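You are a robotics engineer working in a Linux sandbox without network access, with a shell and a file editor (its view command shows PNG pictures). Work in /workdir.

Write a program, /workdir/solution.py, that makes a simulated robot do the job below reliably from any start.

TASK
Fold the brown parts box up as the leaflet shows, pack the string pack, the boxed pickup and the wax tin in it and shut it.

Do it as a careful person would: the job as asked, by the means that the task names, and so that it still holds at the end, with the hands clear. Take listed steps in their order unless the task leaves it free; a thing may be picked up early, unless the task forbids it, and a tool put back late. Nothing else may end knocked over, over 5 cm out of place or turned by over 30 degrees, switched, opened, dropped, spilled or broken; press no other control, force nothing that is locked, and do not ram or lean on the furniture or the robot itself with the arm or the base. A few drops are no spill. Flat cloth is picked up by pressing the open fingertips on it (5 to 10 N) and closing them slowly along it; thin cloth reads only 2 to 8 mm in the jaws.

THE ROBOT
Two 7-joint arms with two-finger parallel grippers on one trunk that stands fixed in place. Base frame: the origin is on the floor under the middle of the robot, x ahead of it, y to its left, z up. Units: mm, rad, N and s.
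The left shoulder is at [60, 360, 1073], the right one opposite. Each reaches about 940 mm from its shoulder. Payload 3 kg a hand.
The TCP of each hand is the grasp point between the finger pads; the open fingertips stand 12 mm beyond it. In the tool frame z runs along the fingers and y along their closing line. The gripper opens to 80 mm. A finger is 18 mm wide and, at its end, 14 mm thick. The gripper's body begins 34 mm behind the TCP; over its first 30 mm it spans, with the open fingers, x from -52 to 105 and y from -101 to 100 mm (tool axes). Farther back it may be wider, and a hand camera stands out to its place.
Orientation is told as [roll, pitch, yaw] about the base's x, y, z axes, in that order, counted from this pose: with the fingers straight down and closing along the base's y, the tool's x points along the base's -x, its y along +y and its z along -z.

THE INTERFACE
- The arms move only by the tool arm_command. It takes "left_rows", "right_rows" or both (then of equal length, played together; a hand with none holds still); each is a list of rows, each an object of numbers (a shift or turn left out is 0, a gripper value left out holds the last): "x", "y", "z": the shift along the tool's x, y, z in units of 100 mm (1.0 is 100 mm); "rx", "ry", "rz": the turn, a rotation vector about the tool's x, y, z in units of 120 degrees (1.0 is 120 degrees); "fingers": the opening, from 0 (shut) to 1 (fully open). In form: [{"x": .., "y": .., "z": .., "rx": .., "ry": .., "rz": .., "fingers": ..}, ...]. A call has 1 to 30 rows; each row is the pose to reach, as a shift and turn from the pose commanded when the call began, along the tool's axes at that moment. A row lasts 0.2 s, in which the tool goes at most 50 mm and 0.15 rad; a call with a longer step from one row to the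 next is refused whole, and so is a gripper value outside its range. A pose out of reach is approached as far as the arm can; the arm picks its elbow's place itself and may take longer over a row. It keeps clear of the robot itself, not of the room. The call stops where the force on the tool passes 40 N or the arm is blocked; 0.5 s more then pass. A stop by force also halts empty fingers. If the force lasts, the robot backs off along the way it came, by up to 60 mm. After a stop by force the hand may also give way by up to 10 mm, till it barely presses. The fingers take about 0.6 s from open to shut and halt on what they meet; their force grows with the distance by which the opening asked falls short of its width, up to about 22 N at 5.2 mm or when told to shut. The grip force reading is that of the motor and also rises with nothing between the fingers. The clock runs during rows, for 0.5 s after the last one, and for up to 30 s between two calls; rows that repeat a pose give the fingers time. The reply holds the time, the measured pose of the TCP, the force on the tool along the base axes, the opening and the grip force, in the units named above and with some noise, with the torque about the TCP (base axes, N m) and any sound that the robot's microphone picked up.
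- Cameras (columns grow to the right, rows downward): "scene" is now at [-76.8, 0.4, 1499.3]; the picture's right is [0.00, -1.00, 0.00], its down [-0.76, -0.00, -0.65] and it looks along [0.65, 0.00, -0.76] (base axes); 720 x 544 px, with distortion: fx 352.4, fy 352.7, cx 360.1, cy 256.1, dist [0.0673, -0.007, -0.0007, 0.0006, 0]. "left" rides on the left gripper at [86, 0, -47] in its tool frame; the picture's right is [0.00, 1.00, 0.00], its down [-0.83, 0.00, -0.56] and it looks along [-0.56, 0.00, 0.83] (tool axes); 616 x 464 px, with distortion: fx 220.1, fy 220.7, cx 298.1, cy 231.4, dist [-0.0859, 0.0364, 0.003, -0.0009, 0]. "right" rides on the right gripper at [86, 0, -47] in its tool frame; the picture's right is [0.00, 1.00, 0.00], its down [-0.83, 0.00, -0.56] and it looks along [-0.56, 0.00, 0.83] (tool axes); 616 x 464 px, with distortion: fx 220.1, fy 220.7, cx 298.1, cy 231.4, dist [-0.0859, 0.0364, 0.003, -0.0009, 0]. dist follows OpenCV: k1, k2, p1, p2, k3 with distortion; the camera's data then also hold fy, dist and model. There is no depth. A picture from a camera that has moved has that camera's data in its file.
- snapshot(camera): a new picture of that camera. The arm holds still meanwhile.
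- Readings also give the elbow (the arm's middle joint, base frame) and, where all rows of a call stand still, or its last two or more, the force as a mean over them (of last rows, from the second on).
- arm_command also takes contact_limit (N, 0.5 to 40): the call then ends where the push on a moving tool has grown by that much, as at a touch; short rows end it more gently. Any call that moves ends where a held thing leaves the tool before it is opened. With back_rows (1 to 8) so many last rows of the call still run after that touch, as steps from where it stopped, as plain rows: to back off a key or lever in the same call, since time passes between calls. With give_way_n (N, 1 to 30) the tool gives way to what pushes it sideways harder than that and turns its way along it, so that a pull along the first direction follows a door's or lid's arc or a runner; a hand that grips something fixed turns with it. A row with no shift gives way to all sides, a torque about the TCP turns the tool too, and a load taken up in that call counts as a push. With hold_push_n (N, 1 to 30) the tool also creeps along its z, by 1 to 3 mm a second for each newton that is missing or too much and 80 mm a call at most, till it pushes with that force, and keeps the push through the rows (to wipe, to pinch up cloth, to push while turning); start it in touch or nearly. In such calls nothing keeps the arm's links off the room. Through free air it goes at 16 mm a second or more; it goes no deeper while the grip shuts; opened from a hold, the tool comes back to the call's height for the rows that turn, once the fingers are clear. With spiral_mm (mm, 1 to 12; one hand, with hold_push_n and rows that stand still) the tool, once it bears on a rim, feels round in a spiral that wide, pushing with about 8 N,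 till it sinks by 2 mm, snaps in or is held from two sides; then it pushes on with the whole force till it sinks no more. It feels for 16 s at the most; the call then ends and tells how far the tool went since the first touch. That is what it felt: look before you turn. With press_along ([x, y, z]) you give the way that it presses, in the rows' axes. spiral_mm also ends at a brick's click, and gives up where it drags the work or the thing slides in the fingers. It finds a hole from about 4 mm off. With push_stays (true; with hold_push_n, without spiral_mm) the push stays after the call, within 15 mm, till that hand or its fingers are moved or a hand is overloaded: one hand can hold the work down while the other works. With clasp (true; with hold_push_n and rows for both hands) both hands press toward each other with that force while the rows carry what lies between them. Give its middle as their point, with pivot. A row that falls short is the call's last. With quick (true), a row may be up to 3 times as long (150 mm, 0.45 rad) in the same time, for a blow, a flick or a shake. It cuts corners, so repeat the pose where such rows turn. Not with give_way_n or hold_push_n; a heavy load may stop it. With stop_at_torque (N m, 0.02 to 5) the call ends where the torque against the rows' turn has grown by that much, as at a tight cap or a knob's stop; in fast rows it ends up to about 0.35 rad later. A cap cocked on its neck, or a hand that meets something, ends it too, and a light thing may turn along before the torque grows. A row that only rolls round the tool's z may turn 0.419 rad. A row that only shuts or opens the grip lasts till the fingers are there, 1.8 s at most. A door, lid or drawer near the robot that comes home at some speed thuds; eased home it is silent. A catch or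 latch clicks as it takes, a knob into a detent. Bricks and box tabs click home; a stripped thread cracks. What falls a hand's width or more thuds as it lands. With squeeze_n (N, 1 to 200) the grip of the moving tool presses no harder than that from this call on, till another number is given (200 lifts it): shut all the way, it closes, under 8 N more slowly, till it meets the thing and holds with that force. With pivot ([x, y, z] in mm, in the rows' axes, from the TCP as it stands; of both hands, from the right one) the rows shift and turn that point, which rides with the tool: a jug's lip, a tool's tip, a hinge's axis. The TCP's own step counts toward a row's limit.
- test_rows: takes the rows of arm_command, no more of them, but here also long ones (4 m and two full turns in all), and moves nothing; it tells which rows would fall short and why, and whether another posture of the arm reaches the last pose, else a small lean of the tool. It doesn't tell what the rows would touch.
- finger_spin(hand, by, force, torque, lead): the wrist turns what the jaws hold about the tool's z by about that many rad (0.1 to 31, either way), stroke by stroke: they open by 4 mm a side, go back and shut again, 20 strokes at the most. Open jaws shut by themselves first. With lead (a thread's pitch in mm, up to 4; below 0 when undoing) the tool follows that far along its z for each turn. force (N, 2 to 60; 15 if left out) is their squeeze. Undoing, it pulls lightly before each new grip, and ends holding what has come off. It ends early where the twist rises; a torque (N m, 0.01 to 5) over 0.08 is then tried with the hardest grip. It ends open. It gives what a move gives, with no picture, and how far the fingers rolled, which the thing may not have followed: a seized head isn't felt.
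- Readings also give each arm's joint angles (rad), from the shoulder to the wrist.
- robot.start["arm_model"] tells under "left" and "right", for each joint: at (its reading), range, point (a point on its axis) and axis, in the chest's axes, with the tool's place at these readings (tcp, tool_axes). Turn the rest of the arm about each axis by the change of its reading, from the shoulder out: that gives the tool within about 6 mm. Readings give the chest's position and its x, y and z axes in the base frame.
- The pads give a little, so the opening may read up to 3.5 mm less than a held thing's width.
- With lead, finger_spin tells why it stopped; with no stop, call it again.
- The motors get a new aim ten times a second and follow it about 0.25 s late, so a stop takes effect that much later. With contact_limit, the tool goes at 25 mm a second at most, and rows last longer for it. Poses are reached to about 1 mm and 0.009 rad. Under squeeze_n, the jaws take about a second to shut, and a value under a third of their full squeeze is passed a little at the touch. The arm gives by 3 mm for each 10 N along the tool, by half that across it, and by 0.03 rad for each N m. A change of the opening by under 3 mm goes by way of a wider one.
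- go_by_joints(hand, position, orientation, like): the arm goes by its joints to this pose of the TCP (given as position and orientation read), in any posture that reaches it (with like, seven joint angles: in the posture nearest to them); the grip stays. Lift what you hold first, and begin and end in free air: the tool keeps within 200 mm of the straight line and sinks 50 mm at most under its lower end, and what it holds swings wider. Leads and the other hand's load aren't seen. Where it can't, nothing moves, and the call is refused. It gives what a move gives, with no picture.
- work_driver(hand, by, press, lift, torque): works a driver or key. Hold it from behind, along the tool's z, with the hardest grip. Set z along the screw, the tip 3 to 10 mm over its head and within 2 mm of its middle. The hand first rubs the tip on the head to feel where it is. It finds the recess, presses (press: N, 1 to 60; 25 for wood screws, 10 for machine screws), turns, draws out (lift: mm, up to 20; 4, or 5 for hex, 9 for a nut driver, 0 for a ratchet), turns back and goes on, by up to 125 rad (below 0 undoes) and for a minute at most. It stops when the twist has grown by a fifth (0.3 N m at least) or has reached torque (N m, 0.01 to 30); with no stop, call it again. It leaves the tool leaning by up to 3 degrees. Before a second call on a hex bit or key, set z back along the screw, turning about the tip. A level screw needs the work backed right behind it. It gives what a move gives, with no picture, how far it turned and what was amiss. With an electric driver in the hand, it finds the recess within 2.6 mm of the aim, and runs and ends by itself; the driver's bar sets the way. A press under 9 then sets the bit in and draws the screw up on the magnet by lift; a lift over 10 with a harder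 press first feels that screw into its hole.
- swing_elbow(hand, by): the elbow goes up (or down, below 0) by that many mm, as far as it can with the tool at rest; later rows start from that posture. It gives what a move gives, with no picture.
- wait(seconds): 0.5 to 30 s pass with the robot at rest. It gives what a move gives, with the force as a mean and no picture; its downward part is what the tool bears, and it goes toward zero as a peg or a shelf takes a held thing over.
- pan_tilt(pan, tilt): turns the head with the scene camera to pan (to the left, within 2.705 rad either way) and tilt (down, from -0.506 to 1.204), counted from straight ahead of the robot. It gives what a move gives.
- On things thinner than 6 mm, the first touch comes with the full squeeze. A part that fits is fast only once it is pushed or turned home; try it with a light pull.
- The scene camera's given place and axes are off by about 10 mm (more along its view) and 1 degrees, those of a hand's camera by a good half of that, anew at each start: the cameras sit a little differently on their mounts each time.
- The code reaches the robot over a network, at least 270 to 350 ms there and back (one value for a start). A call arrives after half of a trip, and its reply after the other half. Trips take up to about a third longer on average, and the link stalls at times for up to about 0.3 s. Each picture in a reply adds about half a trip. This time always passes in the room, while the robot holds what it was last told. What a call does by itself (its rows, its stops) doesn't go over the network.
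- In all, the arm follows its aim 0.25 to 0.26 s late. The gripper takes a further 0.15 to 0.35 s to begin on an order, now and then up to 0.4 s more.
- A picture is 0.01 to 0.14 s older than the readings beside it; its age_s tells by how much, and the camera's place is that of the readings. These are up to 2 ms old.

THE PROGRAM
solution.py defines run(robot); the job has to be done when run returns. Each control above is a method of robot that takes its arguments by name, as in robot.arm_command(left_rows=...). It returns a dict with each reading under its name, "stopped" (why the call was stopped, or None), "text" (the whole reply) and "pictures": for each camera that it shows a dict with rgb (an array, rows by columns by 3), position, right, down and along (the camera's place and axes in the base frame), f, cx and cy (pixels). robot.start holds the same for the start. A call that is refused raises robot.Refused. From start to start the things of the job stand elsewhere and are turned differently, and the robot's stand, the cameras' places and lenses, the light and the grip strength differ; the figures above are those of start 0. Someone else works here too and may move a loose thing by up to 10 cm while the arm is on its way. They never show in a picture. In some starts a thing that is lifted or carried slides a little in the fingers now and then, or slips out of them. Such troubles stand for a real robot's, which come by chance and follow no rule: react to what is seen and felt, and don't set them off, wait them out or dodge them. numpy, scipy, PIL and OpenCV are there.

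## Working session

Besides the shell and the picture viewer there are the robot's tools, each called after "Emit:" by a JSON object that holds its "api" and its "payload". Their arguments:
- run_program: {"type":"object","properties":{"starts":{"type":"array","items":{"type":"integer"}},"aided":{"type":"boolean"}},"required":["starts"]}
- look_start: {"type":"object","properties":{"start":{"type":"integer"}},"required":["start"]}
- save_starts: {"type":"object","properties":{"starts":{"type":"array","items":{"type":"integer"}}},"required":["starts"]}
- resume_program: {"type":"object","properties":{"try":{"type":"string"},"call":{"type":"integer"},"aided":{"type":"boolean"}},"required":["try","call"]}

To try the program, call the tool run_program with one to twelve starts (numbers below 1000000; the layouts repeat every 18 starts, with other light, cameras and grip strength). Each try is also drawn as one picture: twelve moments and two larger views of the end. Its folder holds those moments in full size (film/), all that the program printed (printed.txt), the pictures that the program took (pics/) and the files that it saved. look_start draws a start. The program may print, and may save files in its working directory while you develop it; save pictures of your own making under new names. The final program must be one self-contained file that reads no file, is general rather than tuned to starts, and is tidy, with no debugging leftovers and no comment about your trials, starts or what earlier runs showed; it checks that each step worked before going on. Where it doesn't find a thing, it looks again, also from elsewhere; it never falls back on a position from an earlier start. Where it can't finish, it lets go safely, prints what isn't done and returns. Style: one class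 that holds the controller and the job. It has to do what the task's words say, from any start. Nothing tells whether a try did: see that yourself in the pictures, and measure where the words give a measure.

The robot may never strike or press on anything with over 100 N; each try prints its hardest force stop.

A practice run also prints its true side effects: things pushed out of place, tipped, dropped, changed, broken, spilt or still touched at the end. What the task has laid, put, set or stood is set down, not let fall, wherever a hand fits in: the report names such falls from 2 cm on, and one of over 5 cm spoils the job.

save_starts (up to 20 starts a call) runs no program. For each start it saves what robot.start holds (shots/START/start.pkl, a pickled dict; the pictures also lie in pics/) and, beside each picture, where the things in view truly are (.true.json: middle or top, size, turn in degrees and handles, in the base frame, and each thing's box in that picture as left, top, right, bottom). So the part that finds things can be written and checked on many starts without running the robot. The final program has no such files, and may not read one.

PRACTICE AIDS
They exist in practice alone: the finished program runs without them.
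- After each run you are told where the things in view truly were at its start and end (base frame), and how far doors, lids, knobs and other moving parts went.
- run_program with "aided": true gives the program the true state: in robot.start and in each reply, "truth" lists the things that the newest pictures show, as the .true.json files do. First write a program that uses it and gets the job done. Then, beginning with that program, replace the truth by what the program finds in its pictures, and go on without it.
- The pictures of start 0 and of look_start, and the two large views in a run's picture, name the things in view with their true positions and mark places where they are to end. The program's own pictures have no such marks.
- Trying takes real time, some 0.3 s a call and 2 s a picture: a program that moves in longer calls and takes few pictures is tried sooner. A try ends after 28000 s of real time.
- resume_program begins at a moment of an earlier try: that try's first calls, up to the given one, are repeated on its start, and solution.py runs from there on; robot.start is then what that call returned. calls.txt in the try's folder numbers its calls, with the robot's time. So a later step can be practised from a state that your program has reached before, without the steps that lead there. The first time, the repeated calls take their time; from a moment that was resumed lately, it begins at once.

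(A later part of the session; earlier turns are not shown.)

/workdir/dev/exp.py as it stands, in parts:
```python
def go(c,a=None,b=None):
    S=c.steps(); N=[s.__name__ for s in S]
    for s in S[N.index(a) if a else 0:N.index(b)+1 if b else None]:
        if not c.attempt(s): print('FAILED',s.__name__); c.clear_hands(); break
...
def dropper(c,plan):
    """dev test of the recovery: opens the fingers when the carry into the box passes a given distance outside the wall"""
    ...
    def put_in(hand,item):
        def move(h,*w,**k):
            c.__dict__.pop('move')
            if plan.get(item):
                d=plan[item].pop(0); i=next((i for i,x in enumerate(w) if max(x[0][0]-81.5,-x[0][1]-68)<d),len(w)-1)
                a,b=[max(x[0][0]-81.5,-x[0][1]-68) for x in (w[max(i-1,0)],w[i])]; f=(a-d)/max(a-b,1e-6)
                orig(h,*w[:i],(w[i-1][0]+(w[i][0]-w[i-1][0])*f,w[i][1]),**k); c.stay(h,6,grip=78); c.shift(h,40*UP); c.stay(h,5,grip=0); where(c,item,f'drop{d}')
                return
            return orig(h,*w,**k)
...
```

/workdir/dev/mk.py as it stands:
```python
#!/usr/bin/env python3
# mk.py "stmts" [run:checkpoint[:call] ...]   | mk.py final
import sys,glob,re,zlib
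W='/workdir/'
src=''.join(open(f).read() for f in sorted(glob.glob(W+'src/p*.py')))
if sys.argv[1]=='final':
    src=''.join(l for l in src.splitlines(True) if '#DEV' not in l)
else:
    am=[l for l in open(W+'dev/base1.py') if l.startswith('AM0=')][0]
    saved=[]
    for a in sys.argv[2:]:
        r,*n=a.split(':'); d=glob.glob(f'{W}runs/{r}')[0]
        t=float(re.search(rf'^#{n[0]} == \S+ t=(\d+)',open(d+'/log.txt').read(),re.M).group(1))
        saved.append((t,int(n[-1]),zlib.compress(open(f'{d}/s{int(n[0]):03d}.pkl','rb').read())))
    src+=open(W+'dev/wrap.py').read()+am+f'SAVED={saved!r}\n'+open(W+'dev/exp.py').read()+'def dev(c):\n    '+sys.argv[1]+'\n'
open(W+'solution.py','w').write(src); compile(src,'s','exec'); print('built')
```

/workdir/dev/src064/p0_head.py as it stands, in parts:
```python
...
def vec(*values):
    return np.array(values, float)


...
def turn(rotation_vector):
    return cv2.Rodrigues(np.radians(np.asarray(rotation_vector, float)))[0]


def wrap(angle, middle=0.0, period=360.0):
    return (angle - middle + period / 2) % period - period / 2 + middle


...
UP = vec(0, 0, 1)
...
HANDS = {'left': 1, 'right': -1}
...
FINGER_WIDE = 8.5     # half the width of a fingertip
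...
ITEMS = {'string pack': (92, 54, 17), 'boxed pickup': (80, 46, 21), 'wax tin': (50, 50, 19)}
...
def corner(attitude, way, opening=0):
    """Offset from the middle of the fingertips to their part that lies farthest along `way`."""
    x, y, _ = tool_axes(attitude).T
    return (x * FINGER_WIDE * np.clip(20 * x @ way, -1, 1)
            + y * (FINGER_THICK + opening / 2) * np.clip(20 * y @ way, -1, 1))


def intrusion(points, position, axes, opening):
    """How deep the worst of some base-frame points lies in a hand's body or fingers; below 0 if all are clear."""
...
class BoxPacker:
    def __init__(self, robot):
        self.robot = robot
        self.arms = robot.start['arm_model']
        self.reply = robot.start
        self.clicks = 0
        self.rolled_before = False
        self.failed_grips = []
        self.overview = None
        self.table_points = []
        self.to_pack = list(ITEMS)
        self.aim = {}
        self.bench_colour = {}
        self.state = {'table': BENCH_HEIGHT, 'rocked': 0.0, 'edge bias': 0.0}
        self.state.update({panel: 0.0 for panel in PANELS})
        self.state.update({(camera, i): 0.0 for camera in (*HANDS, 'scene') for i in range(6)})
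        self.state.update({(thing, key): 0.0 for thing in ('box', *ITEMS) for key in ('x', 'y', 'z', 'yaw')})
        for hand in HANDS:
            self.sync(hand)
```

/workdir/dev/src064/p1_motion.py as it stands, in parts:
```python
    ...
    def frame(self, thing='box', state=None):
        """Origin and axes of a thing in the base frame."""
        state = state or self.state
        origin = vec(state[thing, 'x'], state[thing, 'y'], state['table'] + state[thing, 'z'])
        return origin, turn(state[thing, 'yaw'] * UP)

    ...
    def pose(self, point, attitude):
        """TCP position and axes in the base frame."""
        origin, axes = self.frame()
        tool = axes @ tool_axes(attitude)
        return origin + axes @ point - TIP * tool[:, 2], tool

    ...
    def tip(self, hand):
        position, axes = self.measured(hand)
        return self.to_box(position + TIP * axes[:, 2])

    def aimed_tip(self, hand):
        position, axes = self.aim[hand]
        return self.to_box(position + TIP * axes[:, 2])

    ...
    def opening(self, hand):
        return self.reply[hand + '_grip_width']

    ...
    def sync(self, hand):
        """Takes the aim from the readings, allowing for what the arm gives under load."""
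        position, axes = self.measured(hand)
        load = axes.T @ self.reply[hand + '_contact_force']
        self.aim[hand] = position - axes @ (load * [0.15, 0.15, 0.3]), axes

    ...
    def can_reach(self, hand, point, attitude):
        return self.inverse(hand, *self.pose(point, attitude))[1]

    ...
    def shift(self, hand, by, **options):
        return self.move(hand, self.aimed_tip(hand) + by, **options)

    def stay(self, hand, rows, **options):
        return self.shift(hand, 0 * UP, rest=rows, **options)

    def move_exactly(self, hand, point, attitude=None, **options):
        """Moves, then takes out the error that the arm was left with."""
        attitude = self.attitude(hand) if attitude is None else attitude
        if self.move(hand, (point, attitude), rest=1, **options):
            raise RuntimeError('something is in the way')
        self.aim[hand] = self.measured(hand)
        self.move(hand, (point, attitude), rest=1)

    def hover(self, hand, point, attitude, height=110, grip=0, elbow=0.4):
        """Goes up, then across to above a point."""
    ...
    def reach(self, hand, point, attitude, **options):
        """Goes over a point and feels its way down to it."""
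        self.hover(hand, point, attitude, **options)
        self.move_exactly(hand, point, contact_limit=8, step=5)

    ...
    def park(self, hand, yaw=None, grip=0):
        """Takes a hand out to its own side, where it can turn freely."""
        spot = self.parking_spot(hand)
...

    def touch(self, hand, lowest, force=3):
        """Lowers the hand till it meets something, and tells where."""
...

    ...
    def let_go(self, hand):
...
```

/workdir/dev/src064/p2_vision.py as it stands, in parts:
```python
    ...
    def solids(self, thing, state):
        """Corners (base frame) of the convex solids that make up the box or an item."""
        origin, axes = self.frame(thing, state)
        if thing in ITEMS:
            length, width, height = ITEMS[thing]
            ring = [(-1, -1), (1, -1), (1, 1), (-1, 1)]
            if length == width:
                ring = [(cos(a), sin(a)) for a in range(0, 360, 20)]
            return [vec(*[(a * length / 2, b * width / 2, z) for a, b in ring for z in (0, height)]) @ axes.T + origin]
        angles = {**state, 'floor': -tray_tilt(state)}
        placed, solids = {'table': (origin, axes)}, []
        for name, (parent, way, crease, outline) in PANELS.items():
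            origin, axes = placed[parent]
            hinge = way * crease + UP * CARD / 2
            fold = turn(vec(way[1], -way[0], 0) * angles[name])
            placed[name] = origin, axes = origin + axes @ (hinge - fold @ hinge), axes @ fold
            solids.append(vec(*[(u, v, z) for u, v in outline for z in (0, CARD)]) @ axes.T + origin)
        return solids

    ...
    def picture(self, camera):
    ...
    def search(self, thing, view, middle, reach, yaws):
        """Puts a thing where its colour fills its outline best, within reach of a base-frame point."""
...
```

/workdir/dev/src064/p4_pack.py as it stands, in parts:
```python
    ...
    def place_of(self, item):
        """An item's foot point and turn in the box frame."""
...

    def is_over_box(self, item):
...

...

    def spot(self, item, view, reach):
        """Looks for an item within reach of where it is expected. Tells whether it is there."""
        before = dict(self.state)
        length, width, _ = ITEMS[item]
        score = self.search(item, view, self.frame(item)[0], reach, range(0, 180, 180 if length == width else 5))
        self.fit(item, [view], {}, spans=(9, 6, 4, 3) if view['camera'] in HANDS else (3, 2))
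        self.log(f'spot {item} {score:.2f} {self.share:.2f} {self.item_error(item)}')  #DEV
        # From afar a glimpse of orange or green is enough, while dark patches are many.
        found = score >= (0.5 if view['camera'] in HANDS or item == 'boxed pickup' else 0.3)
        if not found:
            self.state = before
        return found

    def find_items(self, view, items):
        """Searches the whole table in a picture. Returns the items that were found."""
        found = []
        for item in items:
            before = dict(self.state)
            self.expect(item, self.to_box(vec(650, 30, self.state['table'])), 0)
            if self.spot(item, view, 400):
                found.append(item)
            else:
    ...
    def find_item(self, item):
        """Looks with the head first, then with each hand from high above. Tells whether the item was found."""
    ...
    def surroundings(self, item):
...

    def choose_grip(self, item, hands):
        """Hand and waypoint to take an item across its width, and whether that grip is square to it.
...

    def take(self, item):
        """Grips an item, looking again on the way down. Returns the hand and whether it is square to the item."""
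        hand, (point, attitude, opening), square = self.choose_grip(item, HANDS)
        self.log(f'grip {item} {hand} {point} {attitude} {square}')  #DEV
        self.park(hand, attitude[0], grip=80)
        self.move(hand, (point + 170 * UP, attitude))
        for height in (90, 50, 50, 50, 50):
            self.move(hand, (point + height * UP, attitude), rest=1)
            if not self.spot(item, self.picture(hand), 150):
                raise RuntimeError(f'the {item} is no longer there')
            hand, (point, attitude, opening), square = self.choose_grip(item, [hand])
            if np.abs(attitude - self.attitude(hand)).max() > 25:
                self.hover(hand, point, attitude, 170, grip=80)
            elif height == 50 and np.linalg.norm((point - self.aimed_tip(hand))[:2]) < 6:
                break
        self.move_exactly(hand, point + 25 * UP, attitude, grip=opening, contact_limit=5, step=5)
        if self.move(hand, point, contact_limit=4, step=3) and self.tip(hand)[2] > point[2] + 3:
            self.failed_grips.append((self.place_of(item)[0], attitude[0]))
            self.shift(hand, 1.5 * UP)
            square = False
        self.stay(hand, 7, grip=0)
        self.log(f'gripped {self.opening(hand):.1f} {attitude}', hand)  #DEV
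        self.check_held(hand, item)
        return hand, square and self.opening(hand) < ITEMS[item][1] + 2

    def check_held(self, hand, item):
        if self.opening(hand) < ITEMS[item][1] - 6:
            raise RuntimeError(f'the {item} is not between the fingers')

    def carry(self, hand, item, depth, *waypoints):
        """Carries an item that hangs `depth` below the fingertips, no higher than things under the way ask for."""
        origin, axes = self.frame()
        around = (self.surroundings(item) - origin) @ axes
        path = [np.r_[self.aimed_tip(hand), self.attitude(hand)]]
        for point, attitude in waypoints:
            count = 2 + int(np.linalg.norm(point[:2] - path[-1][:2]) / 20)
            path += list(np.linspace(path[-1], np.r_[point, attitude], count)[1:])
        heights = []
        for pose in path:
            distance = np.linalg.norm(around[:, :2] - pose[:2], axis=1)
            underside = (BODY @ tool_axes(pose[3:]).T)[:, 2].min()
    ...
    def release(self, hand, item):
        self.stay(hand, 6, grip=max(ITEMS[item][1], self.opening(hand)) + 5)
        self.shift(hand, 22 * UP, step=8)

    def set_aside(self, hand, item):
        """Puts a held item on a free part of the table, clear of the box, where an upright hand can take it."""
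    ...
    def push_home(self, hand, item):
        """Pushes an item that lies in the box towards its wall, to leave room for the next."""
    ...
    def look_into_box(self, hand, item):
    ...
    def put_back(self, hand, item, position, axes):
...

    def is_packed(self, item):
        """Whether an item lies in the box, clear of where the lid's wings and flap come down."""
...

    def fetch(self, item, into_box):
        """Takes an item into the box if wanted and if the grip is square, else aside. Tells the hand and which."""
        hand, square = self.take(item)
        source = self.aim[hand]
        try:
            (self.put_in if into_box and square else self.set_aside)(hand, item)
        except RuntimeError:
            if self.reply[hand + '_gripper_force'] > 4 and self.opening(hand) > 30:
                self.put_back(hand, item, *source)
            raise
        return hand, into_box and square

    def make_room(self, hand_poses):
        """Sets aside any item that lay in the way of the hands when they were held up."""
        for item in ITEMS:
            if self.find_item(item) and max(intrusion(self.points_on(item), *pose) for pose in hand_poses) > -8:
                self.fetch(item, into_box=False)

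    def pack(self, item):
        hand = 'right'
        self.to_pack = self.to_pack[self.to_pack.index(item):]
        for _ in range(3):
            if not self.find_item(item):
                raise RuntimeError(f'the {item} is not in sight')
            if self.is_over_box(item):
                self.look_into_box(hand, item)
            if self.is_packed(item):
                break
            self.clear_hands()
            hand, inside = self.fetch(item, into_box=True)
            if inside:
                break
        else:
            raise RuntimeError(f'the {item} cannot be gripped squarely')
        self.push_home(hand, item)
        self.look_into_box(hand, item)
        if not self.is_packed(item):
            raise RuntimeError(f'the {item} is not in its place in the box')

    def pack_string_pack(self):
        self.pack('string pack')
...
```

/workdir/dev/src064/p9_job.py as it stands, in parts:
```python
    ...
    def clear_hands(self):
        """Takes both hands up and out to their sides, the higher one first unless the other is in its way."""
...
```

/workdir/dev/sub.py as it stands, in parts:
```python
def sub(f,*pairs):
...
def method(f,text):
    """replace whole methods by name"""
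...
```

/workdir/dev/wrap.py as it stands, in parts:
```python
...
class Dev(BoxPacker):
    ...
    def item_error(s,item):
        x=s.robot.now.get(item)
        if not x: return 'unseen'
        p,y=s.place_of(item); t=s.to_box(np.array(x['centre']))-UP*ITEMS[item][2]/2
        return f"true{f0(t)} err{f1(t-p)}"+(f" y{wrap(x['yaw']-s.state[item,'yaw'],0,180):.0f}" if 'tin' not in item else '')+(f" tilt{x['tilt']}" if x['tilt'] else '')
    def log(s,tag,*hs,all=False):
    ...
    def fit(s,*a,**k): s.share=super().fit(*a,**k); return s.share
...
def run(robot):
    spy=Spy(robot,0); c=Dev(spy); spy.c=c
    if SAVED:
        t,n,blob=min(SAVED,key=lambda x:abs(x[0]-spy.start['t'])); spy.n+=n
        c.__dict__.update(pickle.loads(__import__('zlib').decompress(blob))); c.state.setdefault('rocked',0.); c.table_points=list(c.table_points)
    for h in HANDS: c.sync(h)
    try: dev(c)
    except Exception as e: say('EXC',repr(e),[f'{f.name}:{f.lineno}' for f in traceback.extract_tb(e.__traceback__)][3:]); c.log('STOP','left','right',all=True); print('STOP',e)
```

```bash
cd /workdir; cat > /tmp/e.py <<'E'
from sub import *
sub('p0',"        self.to_pack = list(ITEMS)\n","        self.to_pack = list(ITEMS)\n        self.fallen = set()\n",
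"""        for hand in HANDS:
            self.sync(hand)
""","""        self.state.update({(item, 'size'): size for item, size in ITEMS.items()})
        for hand in HANDS:
            self.sync(hand)
""")
sub('p2',"length, width, height = ITEMS[thing]","length, width, height = state[thing, 'size']")
method('p4','''
    def spot(self, item, view, reach):
        """Looks for an item within reach of where it is expected. Tells whether it is there."""
        before, middle, results = self.state, self.frame(item)[0], []
        length, width, height = ITEMS[item]
        sizes = [ITEMS[item]]
        if item in self.fallen and view['camera'] in HANDS:
            sizes += {(length, height, width), (width, height, length)}
        for size in sizes:
            self.state = {**before, (item, 'size'): size}
            score = self.search(item, view, middle, reach, range(0, 180, 180 if size[0] == size[1] else 5))
            results.append((score - 0.03 * (size != ITEMS[item]), self.state))
        score, self.state = max(results, key=lambda result: result[0])
        self.fit(item, [view], {}, spans=(9, 6, 4, 3) if view['camera'] in HANDS else (3, 2))
        self.log(f'spot {item} {view["camera"][0]} {[round(r[0], 2) for r in results]} {self.state[item, "size"][2]} {self.share:.2f} {self.item_error(item)}')  #DEV
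        # A glimpse of orange or green from afar is enough, while dark patches are many.
        found = score >= (0.5 if view['camera'] in HANDS or item == 'boxed pickup' else 0.3)
        if not found:
            self.state = before
        return found
''')
method('p4','''
    def take(self, item):
        """Goes down to an item, looking again on the way. Returns the grip that is then the best."""
        hand, (point, attitude, _), _ = self.choose_grip(item, HANDS)
        self.log(f'grip {item} {hand} {point} {attitude}')  #DEV
        self.park(hand, attitude[0], grip=80)
        self.move(hand, (point + 170 * UP, attitude))
        for gap in (75, 30, 30, 30, 30):
            self.move(hand, (point + (gap + self.state[item, 'size'][2]) * UP, attitude), rest=1)
            if not self.spot(item, self.picture(hand), 150):
                raise RuntimeError(f'the {item} is no longer there')
            grip = _, (point, attitude, _), _ = self.choose_grip(item, [hand])
            if np.abs(attitude - self.attitude(hand)).max() > 25:
                self.hover(hand, point, attitude, 170, grip=80)
            elif gap == 30 and np.linalg.norm((point - self.aimed_tip(hand))[:2]) < 6:
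                break
        return grip

    def loosen(self, hand, item):
        """Tips over an item that stands on edge, or draws it by its top out of a tight corner."""
        foot, yaw = self.place_of(item)
        _, width, height = self.state[item, 'size']
        around = self.surroundings(item)
        in_the_way = cKDTree(around[around[:, 2] > self.state['table'] + 8, :2])
        standing = height > ITEMS[item][2]

        def room(angle):
            heading = turn((angle + self.state['box', 'yaw']) * UP)[:2, 0]
            gaps = in_the_way.query(self.frame(item)[0][:2] + np.outer((10, 20, 30, 40, 50), heading))[0]
            return gaps.min() + gaps[-1] / 2 - 5 * heading[0]

        angle = max(yaw + np.arange(-90, 270, 180 if standing else 30), key=room)
        way = turn(angle * UP)[:, 0]
        attitude = vec(wrap(angle, -20 * HANDS[hand], 180), -3, 0)
        behind = foot - way * (width / 2 + FINGER_WIDE + 7) + (height - 7) * UP
        if standing and intrusion(around, *self.pose(behind, attitude), 0) < -2:
            self.reach(hand, behind, attitude, height=140)
            self.shift(hand, way * (width + 22), step=10)
        else:
            self.reach(hand, foot + 3 * way + 100 * UP, attitude, height=140)
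            self.touch(hand, 8)
            self.shift(hand, 35 * way, step=2.5, hold_push_n=3, press_along=-UP)
        self.log(f'loosened {standing} {angle:.0f}', hand)  #DEV
        self.let_go(hand)
        self.park(hand)

    def take(self, hand, item, point, attitude, opening):
        """Grips an item. Tells whether the fingers got all the way down beside it."""
        self.move_exactly(hand, point + 40 * UP, attitude, grip=opening, contact_limit=5, step=5)
        held_up = self.move(hand, point, contact_limit=4, step=3) and self.tip(hand)[2] > point[2] + 3
        if held_up:
            self.failed_grips.append((self.place_of(item)[0], attitude[0]))
            self.shift(hand, 1.5 * UP)
        self.stay(hand, 7, grip=0)
        self.log(f'gripped {self.opening(hand):.1f} {attitude}', hand)  #DEV
        if self.opening(hand) < ITEMS[item][1] - 6:
            raise RuntimeError(f'the {item} is not between the fingers')
        return not held_up
''')
sub('p4','def take(self, item):','def close_in(self, item):',
'''        if self.opening(hand) < ITEMS[item][1] - 6:
            raise RuntimeError(f'the {item} is not between the fingers')

    def carry''','''        if self.opening(hand) < ITEMS[item][1] - 6:
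            self.fallen.add(item)
            raise RuntimeError(f'the {item} slipped out of the fingers')

    def carry''',
'''        self.shift(hand, 22 * UP, step=8)
''','''        self.shift(hand, 22 * UP, step=8)
        self.fallen.discard(item)
''')
method('p4','''
    def fetch(self, item, into_box):
        """Takes an item into the box if that is wanted and can be done at once, else to where it lies better.

        Returns the hand if the item is now in the box.
        """
        hand, (point, attitude, opening), square = self.close_in(item)
        misses = sum(np.linalg.norm(self.place_of(item)[0] - at) < 12 for at, _ in self.failed_grips)
        tight = intrusion(self.surroundings(item), *self.pose(point, attitude), opening) > 1 or misses == 2
        if self.state[item, 'size'] != ITEMS[item] or tight and self.can_reach(hand, point, (0, -3, 0)):
            self.loosen(hand, item)
            return None
        square = self.take(hand, item, point, attitude, opening) and square
        source = self.aim[hand]
        try:
            if into_box and square and self.opening(hand) < ITEMS[item][1] + 2:
                self.put_in(hand, item)
                return hand
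            self.set_aside(hand, item)
        except RuntimeError:
            if self.reply[hand + '_gripper_force'] > 4 and self.opening(hand) > 30:
                self.put_back(hand, item, *source)
            raise
        return None
''')
method('p4','''
    def pack(self, item):
        self.to_pack = self.to_pack[self.to_pack.index(item):]
        for _ in range(5):
            if not self.find_item(item):
                raise RuntimeError(f'the {item} is not in sight')
            if self.is_over_box(item):
                self.look_into_box('right', item)
            if self.is_packed(item) and item not in self.fallen:
                hand = 'right'
            else:
                self.clear_hands()
                hand = self.fetch(item, into_box=True)
            if hand:
                break
        else:
            raise RuntimeError(f'the {item} cannot be gripped squarely')
        self.push_home(hand, item)
        self.look_into_box(hand, item)
        if not self.is_packed(item):
            raise RuntimeError(f'the {item} is not in its place in the box')
''')
sub('dev/wrap.py',"UP*ITEMS[item][2]/2","UP*s.state[item,'size'][2]/2","c.table_points=list(c.table_points)","[c.state.setdefault((i,'size'),z) for i,z in ITEMS.items()]")
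E
dev/py /tmp/e.py; cat >> dev/exp.py <<'E'
def expE(c,*ds,end='pack_wax_tin'):
    dropper(c,{i:list(d) for i,d in zip(ITEMS,ds)}); go(c,'pack_string_pack',end)
E
cat > dev/drop.sh <<'E'
#!/bin/bash
d=$(ls -d /workdir/runs/* | tail -1); echo $d; grep -E "WHERE|loosened|EXC|TROUBLE|==|gripped|aside|spot.*, |${1:-XXX}" $d/log.txt | grep -v 'slipped out' | sed -E 's/box\[.*//; s/ +/ /g; s/string pack/S/; s/boxed pickup/P/; s/wax tin/T/' | cut -c1-170
E
chmod +x dev/drop.sh; dev/mk.py "expE(c,(-12,10),(12,-25),(-8,10))" 064_start1007:483
```

```text
built
```

Emit:
{"api": "resume_program", "payload": {"try": "064_start1007", "call": 483, "aided": true}}

```text
start 1007: the program did not end by itself; ended at 1121 s after 45 calls; force stops 0; side effects: order strings is still touched; picture: runs/066_start1007/film.png
truly, at the start (base frame, mm): brown parts box middle [482.0, 0.0, 741.0], turned 13.0 degrees; string pack middle [689.0, 166.0, 748.0], turned -60.0 degrees; brown parts box inside top [481.0, 2.0, 743.0], turned 13.0 degrees; boxed pickup middle [734.0, 19.0, 750.0], turned -88.0 degrees; wax tin middle [728.0, -135.0, 749.0], turned -3.0 degrees; brown parts box inner wall middle [516.0, -148.0, 741.0], turned to 0.0 degrees (shut 90.0, open 0.0); brown parts box wall top middle [510.0, -121.0, 741.0], turned to -0.0 degrees (shut 90.0, open 0.0); brown parts box right lid wing middle [531.0, 207.0, 741.0], turned to 0.0 degrees (shut 90.0, open 0.0); brown parts box right back ear middle [563.0, 117.0, 741.0], turned to 0.0 degrees (shut 90.0, open 0.0); brown parts box right front ear middle [607.0, -71.0, 741.0], turned to -0.0 degrees (shut 90.0, open 0.0); brown parts box front wall middle [504.0, -94.0, 741.0], turned to -0.0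 degrees (shut 90.0, open 0.0); brown parts box lid middle [439.0, 182.0, 741.0], turned to 0.0 degrees (shut 90.0, open 0.0); brown parts box back wall middle [460.0, 94.0, 741.0], turned to -0.0 degrees (shut 90.0, open 0.0); brown parts box right side middle [585.0, 24.0, 741.0], turned to -0.0 degrees (shut 90.0, open 0.0); brown parts box left front ear middle [401.0, -119.0, 741.0], turned to -0.0 degrees (shut 90.0, open 0.0); brown parts box lid flap middle [419.0, 266.0, 741.0], turned to 0.0 degrees (shut 90.0, open 0.0)
truly, at the end (base frame, mm): brown parts box middle [508.0, 31.0, 741.0], turned 12.0 degrees; string pack middle [519.0, 32.0, 751.0], turned -72.0 degrees; brown parts box inside top [508.0, 32.0, 743.0], turned 12.0 degrees; boxed pickup middle [734.0, 19.0, 750.0], turned -88.0 degrees; wax tin middle [728.0, -135.0, 749.0], turned -3.0 degrees; brown parts box inner wall middle [521.0, -32.0, 766.0], turned to 88.9 degrees (shut 90.0, open 0.0); brown parts box right side middle [588.0, 48.0, 766.0], turned to 89.3 degrees (shut 90.0, open 0.0); brown parts box front wall middle [523.0, -39.0, 766.0], turned to 89.4 degrees (shut 90.0, open 0.0); brown parts box wall top middle [522.0, -36.0, 791.0], turned to 90.3 degrees (shut 90.0, open 0.0); brown parts box right front ear middle [573.0, -25.0, 766.0], turned to 89.6 degrees (shut 90.0, open 0.0); brown parts box right back ear middle [547.0, 109.0, 766.0], turned to 90.3 degrees (shut 90.0, open 0.0); brown parts box left side middle [428.0, 14.0, 766.0], turned to 89.3 degrees (shut 90.0, open 0.0); brown parts box left front ear middle [471.0, -47.0, 766.0], turned to 89.6 degrees (shut 90.0, open 0.0); brown parts box back wall middle [489.0, 121.0, 755.0], turned to 32.3 degrees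 (shut 90.0, open 0.0); brown parts box left back ear middle [441.0, 86.0, 766.0], turned to 90.7 degrees (shut 90.0, open 0.0); brown parts box lid middle [473.0, 197.0, 803.0], turned to -0.7 degrees (shut 90.0, open 0.0)
truly, parts that move: brown parts box inner wall turns from 90 (shut) to 0 (open) degrees: 0 at the start, 0 to 88.9 on the way, 88.9 at the end; brown parts box wall top turns from 90 (shut) to 0 (open) degrees: -0 at the start, -0 to 90.3 on the way, 90.3 at the end; brown parts box right lid wing turns from 90 (shut) to 0 (open) degrees: 0 at the start, 0 to 92.3 on the way, 92.3 at the end; brown parts box right back ear turns from 90 (shut) to 0 (open) degrees: 0 at the start, 0 to 90.3 on the way, 90.3 at the end; brown parts box right front ear turns from 90 (shut) to 0 (open) degrees: -0 at the start, -0 to 89.6 on the way, 89.6 at the end; brown parts box front wall turns from 90 (shut) to 0 (open) degrees: -0 at the start, -0 to 89.4 on the way, 89.4 at the end; brown parts box lid turns from 90 (shut) to 0 (open) degrees: 0 at the start, -0.7 to 0 on the way, -0.7 at the end; brown parts box back wall turns from 90 (shut) to 0 (open) degrees: -0 at the start, -0 to 32.3 on the way, 32.3 at the end
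pack string pack: the string pack slipped out of the fingers
```

```bash
cd /workdir; dev/drop.sh
```

```text
/workdir/runs/066_start1007
#495 gripped 52.8 [-71.4 -6.6 -2.2] L[206 94 8] F[0 -0 -0] g53 
WHERE drop-12 S [12 -3 11] tilt 180 yaw -84 
#514 spot S r [0.91, 0.73, 0.43] 17 0.97 true[12 -2 3] err[0.6 -0.3 -0.4] y0 tilt180 
#522 spot S l [0.91, 0.7, 0.45] 17 1.00 true[12 -2 3] err[0.3 0.1 -0.4] y0 tilt180 
#524 spot S l [0.91, 0.67, 0.54] 17 0.99 true[12 -2 3] err[0.3 -0.1 -0.4] y0 tilt180 
#528 gripped 52.0 [-84.4 0. 0. ] L[12 -2 9] F[0 0 -0] g52 
```

```bash
cd /workdir; ls; ls dev; cat dev/exp.py; cat dev/drop.sh; cat dev/mk.py
```

```text
dev
pics
runs
shots
solution.py
src
start0
base0.py
base1.py
cal.py
cal2.py
cam.py
col.py
drop.sh
ev2.py
ev3.py
evi.py
exp.py
fallback_057.py
fallback_062.py
items.py
mk.py
mk.sh
model.py
mont.py
off.py
py
src052
src056
src061
src062
src064
sub.py
sum.sh
t1.py
top.py
wrap.py
def go(c,a=None,b=None):
    S=c.steps(); N=[s.__name__ for s in S]
    for s in S[N.index(a) if a else 0:N.index(b)+1 if b else None]:
        if not c.attempt(s): print('FAILED',s.__name__); c.clear_hands(); break
def truebox(c,du=0,dv=0):
    c.reply=c.robot.wait(seconds=.5); b=c.robot.now['brown parts box']
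    ax=[wrap(np.degrees(np.arctan2(x['axis'][1],x['axis'][0])),b['yaw'],90) for n,x in c.robot.now.items() if 'axis' in x and n[16:] in('left side','right side','front wall','back wall','lid','wall top','inner wall','lid flap')]
    c.state.update({('box','x'):b['centre'][0]+du,('box','y'):b['centre'][1]+dv,('box','yaw'):np.mean(ax)})
    for h in HANDS: c.sync(h)
def fine(c,tag,h='right'):
    F,T,I=[c.true(p) or 0 for p in ('front wall','wall top','inner wall')]
    v=-71.7-48.8*cos(F)-6.9*cos(F+T)-49.6*cos(F+T+I); z=1.5+48.8*sin(F)+6.9*sin(F+T)+49.6*sin(F+T+I)
    say(f"#{c.robot.n} {tag} {f1(c.tip(h))} F{f0(c.force(h))} g{c.opening(h):.1f}/{c.reply[h+'_gripper_force']:.0f} F{F:.1f} T{T:.1f} I{I:.1f} tab {v:.1f} {z:.1f} k{c.clicks} att{f1(attitude_of(c.frame()[1].T@c.measured(h)[1],h))} {c.err()}")
def expA(c):
    h='right'; truebox(c); fine(c,'start')
    c.shift('left',40*UP); fine(c,'left off')
    for n in (4,7,10,15,200):
        c.stay(h,6,grip=0,squeeze_n=n); fine(c,f'sq{n}')
        if c.clicks: return
    for n in (12,8,6,5,4,3,2,1):
        c.stay(h,6,grip=0,squeeze_n=n); fine(c,f'sq{n}')
        if c.clicks: return
def expB(c):
    h='right'; truebox(c); fine(c,'start')
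    c.stay(h,6,grip=0,squeeze_n=7,hard=True); fine(c,'sq7')
    c.stay(h,6,grip=4,hard=True); fine(c,'grip4')
    c.stay(h,6,grip=0,hard=True); fine(c,'grip0')
    for n in (5,7,10,12):
        c.move(h,vec(*c.aimed_tip(h)[:2],13),grip=15,rest=4,hard=True); fine(c,'open')
        c.stay(h,10,grip=0,squeeze_n=n,hard=True); fine(c,f'pinch{n}')
    for n in (7,10):
        c.move(h,vec(*c.aimed_tip(h)[:2],13),grip=15,rest=4,hard=True); fine(c,'open')
        c.stay(h,10,grip=0,squeeze_n=n,hard=True); fine(c,f'pinch{n}')
        for p in (15,22,29):
            c.stay(h,10,hold_push_n=p,hard=True); fine(c,f'push{p}')
        c.stay(h,5,grip=14,hard=True); c.stay(h,10,hold_push_n=25,hard=True); fine(c,'opened')
        if c.clicks: return
def peek(c):
    truebox(c); c.log('peek','left','right',all=True)
    for cam in ('left','right','scene'):
        c.robot.snapshot(camera=cam); c.log(cam,all=True)
        for n,x in c.robot.now.items():
            if n in ITEMS or 'flap' in n or 'wing' in n: say(n,f1(c.to_box(np.array(x['centre']))),x.get('tilt'),x.get('yaw'))
def where(c,item,tag=''):
    c.robot.snapshot(camera='scene'); x=c.robot.now.get(item)
    if not x:
        for h in HANDS:
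            c.robot.snapshot(camera=h); x=x or c.robot.now.get(item)
    if not x: say('WHERE',tag,item,'unseen'); return None
    p=c.to_box(np.array(x['centre'])); say('WHERE',tag,item,f0(p),'tilt',x['tilt'],'yaw',round(x['yaw']-c.state['box','yaw']),c.err()); return p
def dropper(c,plan):
    """dev test of the recovery: opens the fingers when the carry into the box passes a given distance outside the wall"""
    orig=c.move; put=c.put_in
    def put_in(hand,item):
        def move(h,*w,**k):
            c.__dict__.pop('move')
            if plan.get(item):
                d=plan[item].pop(0); i=next((i for i,x in enumerate(w) if max(x[0][0]-81.5,-x[0][1]-68)<d),len(w)-1)
                a,b=[max(x[0][0]-81.5,-x[0][1]-68) for x in (w[max(i-1,0)],w[i])]; f=(a-d)/max(a-b,1e-6)
                orig(h,*w[:i],(w[i-1][0]+(w[i][0]-w[i-1][0])*f,w[i][1]),**k); c.stay(h,6,grip=78); c.shift(h,40*UP); c.stay(h,5,grip=0); where(c,item,f'drop{d}')
                return
            return orig(h,*w,**k)
        c.move=move
        try: return put(hand,item)
        finally: c.__dict__.pop('move',None)
    Dev.put_in=lambda s,h,i:put_in(h,i)
def expD(c,ds):
    dropper(c,{i:[d] for i,d in zip(ITEMS,ds)})
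    for item in ITEMS:
        try: c.pack(item)
        except RuntimeError as e: pass
        c.clear_hands(); p=where(c,item,'rest')
        if p is None: continue
        h='right'; way=ACROSS*(1 if p[0]>81.5 else -1) if p[0]-81.5>-p[1]-68 else -ALONG*(1 if p[1]<-68 else -1)
        c.hover(h,p+4*way,(90 if way[0] else 0,*(3*way[:2]))); c.move_exactly(h,vec(*(p+4*way)[:2],70)); c.touch(h,5); c.log('touch',h)
        c.shift(h,35*way,step=2.5,hold_push_n=4,press_along=-UP); c.log('dragged',h); c.clear_hands(); where(c,item,'dragged')
def expE(c,*ds,end='pack_wax_tin'):
    dropper(c,{i:list(d) for i,d in zip(ITEMS,ds)}); go(c,'pack_string_pack',end)
#!/bin/bash
d=$(ls -d /workdir/runs/* | tail -1); echo $d; grep -E "WHERE|loosened|EXC|TROUBLE|==|gripped|aside|spot.*, |${1:-XXX}" $d/log.txt | grep -v 'slipped out' | sed -E 's/box\[.*//; s/ +/ /g; s/string pack/S/; s/boxed pickup/P/; s/wax tin/T/' | cut -c1-170
#!/usr/bin/env python3
# mk.py "stmts" [run:checkpoint[:call] ...]   | mk.py final
import sys,glob,re,zlib
W='/workdir/'
src=''.join(open(f).read() for f in sorted(glob.glob(W+'src/p*.py')))
if sys.argv[1]=='final':
    src=''.join(l for l in src.splitlines(True) if '#DEV' not in l)
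else:
    am=[l for l in open(W+'dev/base1.py') if l.startswith('AM0=')][0]
    saved=[]
    for a in sys.argv[2:]:
        r,*n=a.split(':'); d=glob.glob(f'{W}runs/{r}')[0]
        t=float(re.search(rf'^#{n[0]} == \S+ t=(\d+)',open(d+'/log.txt').read(),re.M).group(1))
        saved.append((t,int(n[-1]),zlib.compress(open(f'{d}/s{int(n[0]):03d}.pkl','rb').read())))
    src+=open(W+'dev/wrap.py').read()+am+f'SAVED={saved!r}\n'+open(W+'dev/exp.py').read()+'def dev(c):\n    '+sys.argv[1]+'\n'
open(W+'solution.py','w').write(src); compile(src,'s','exec'); print('built')
```

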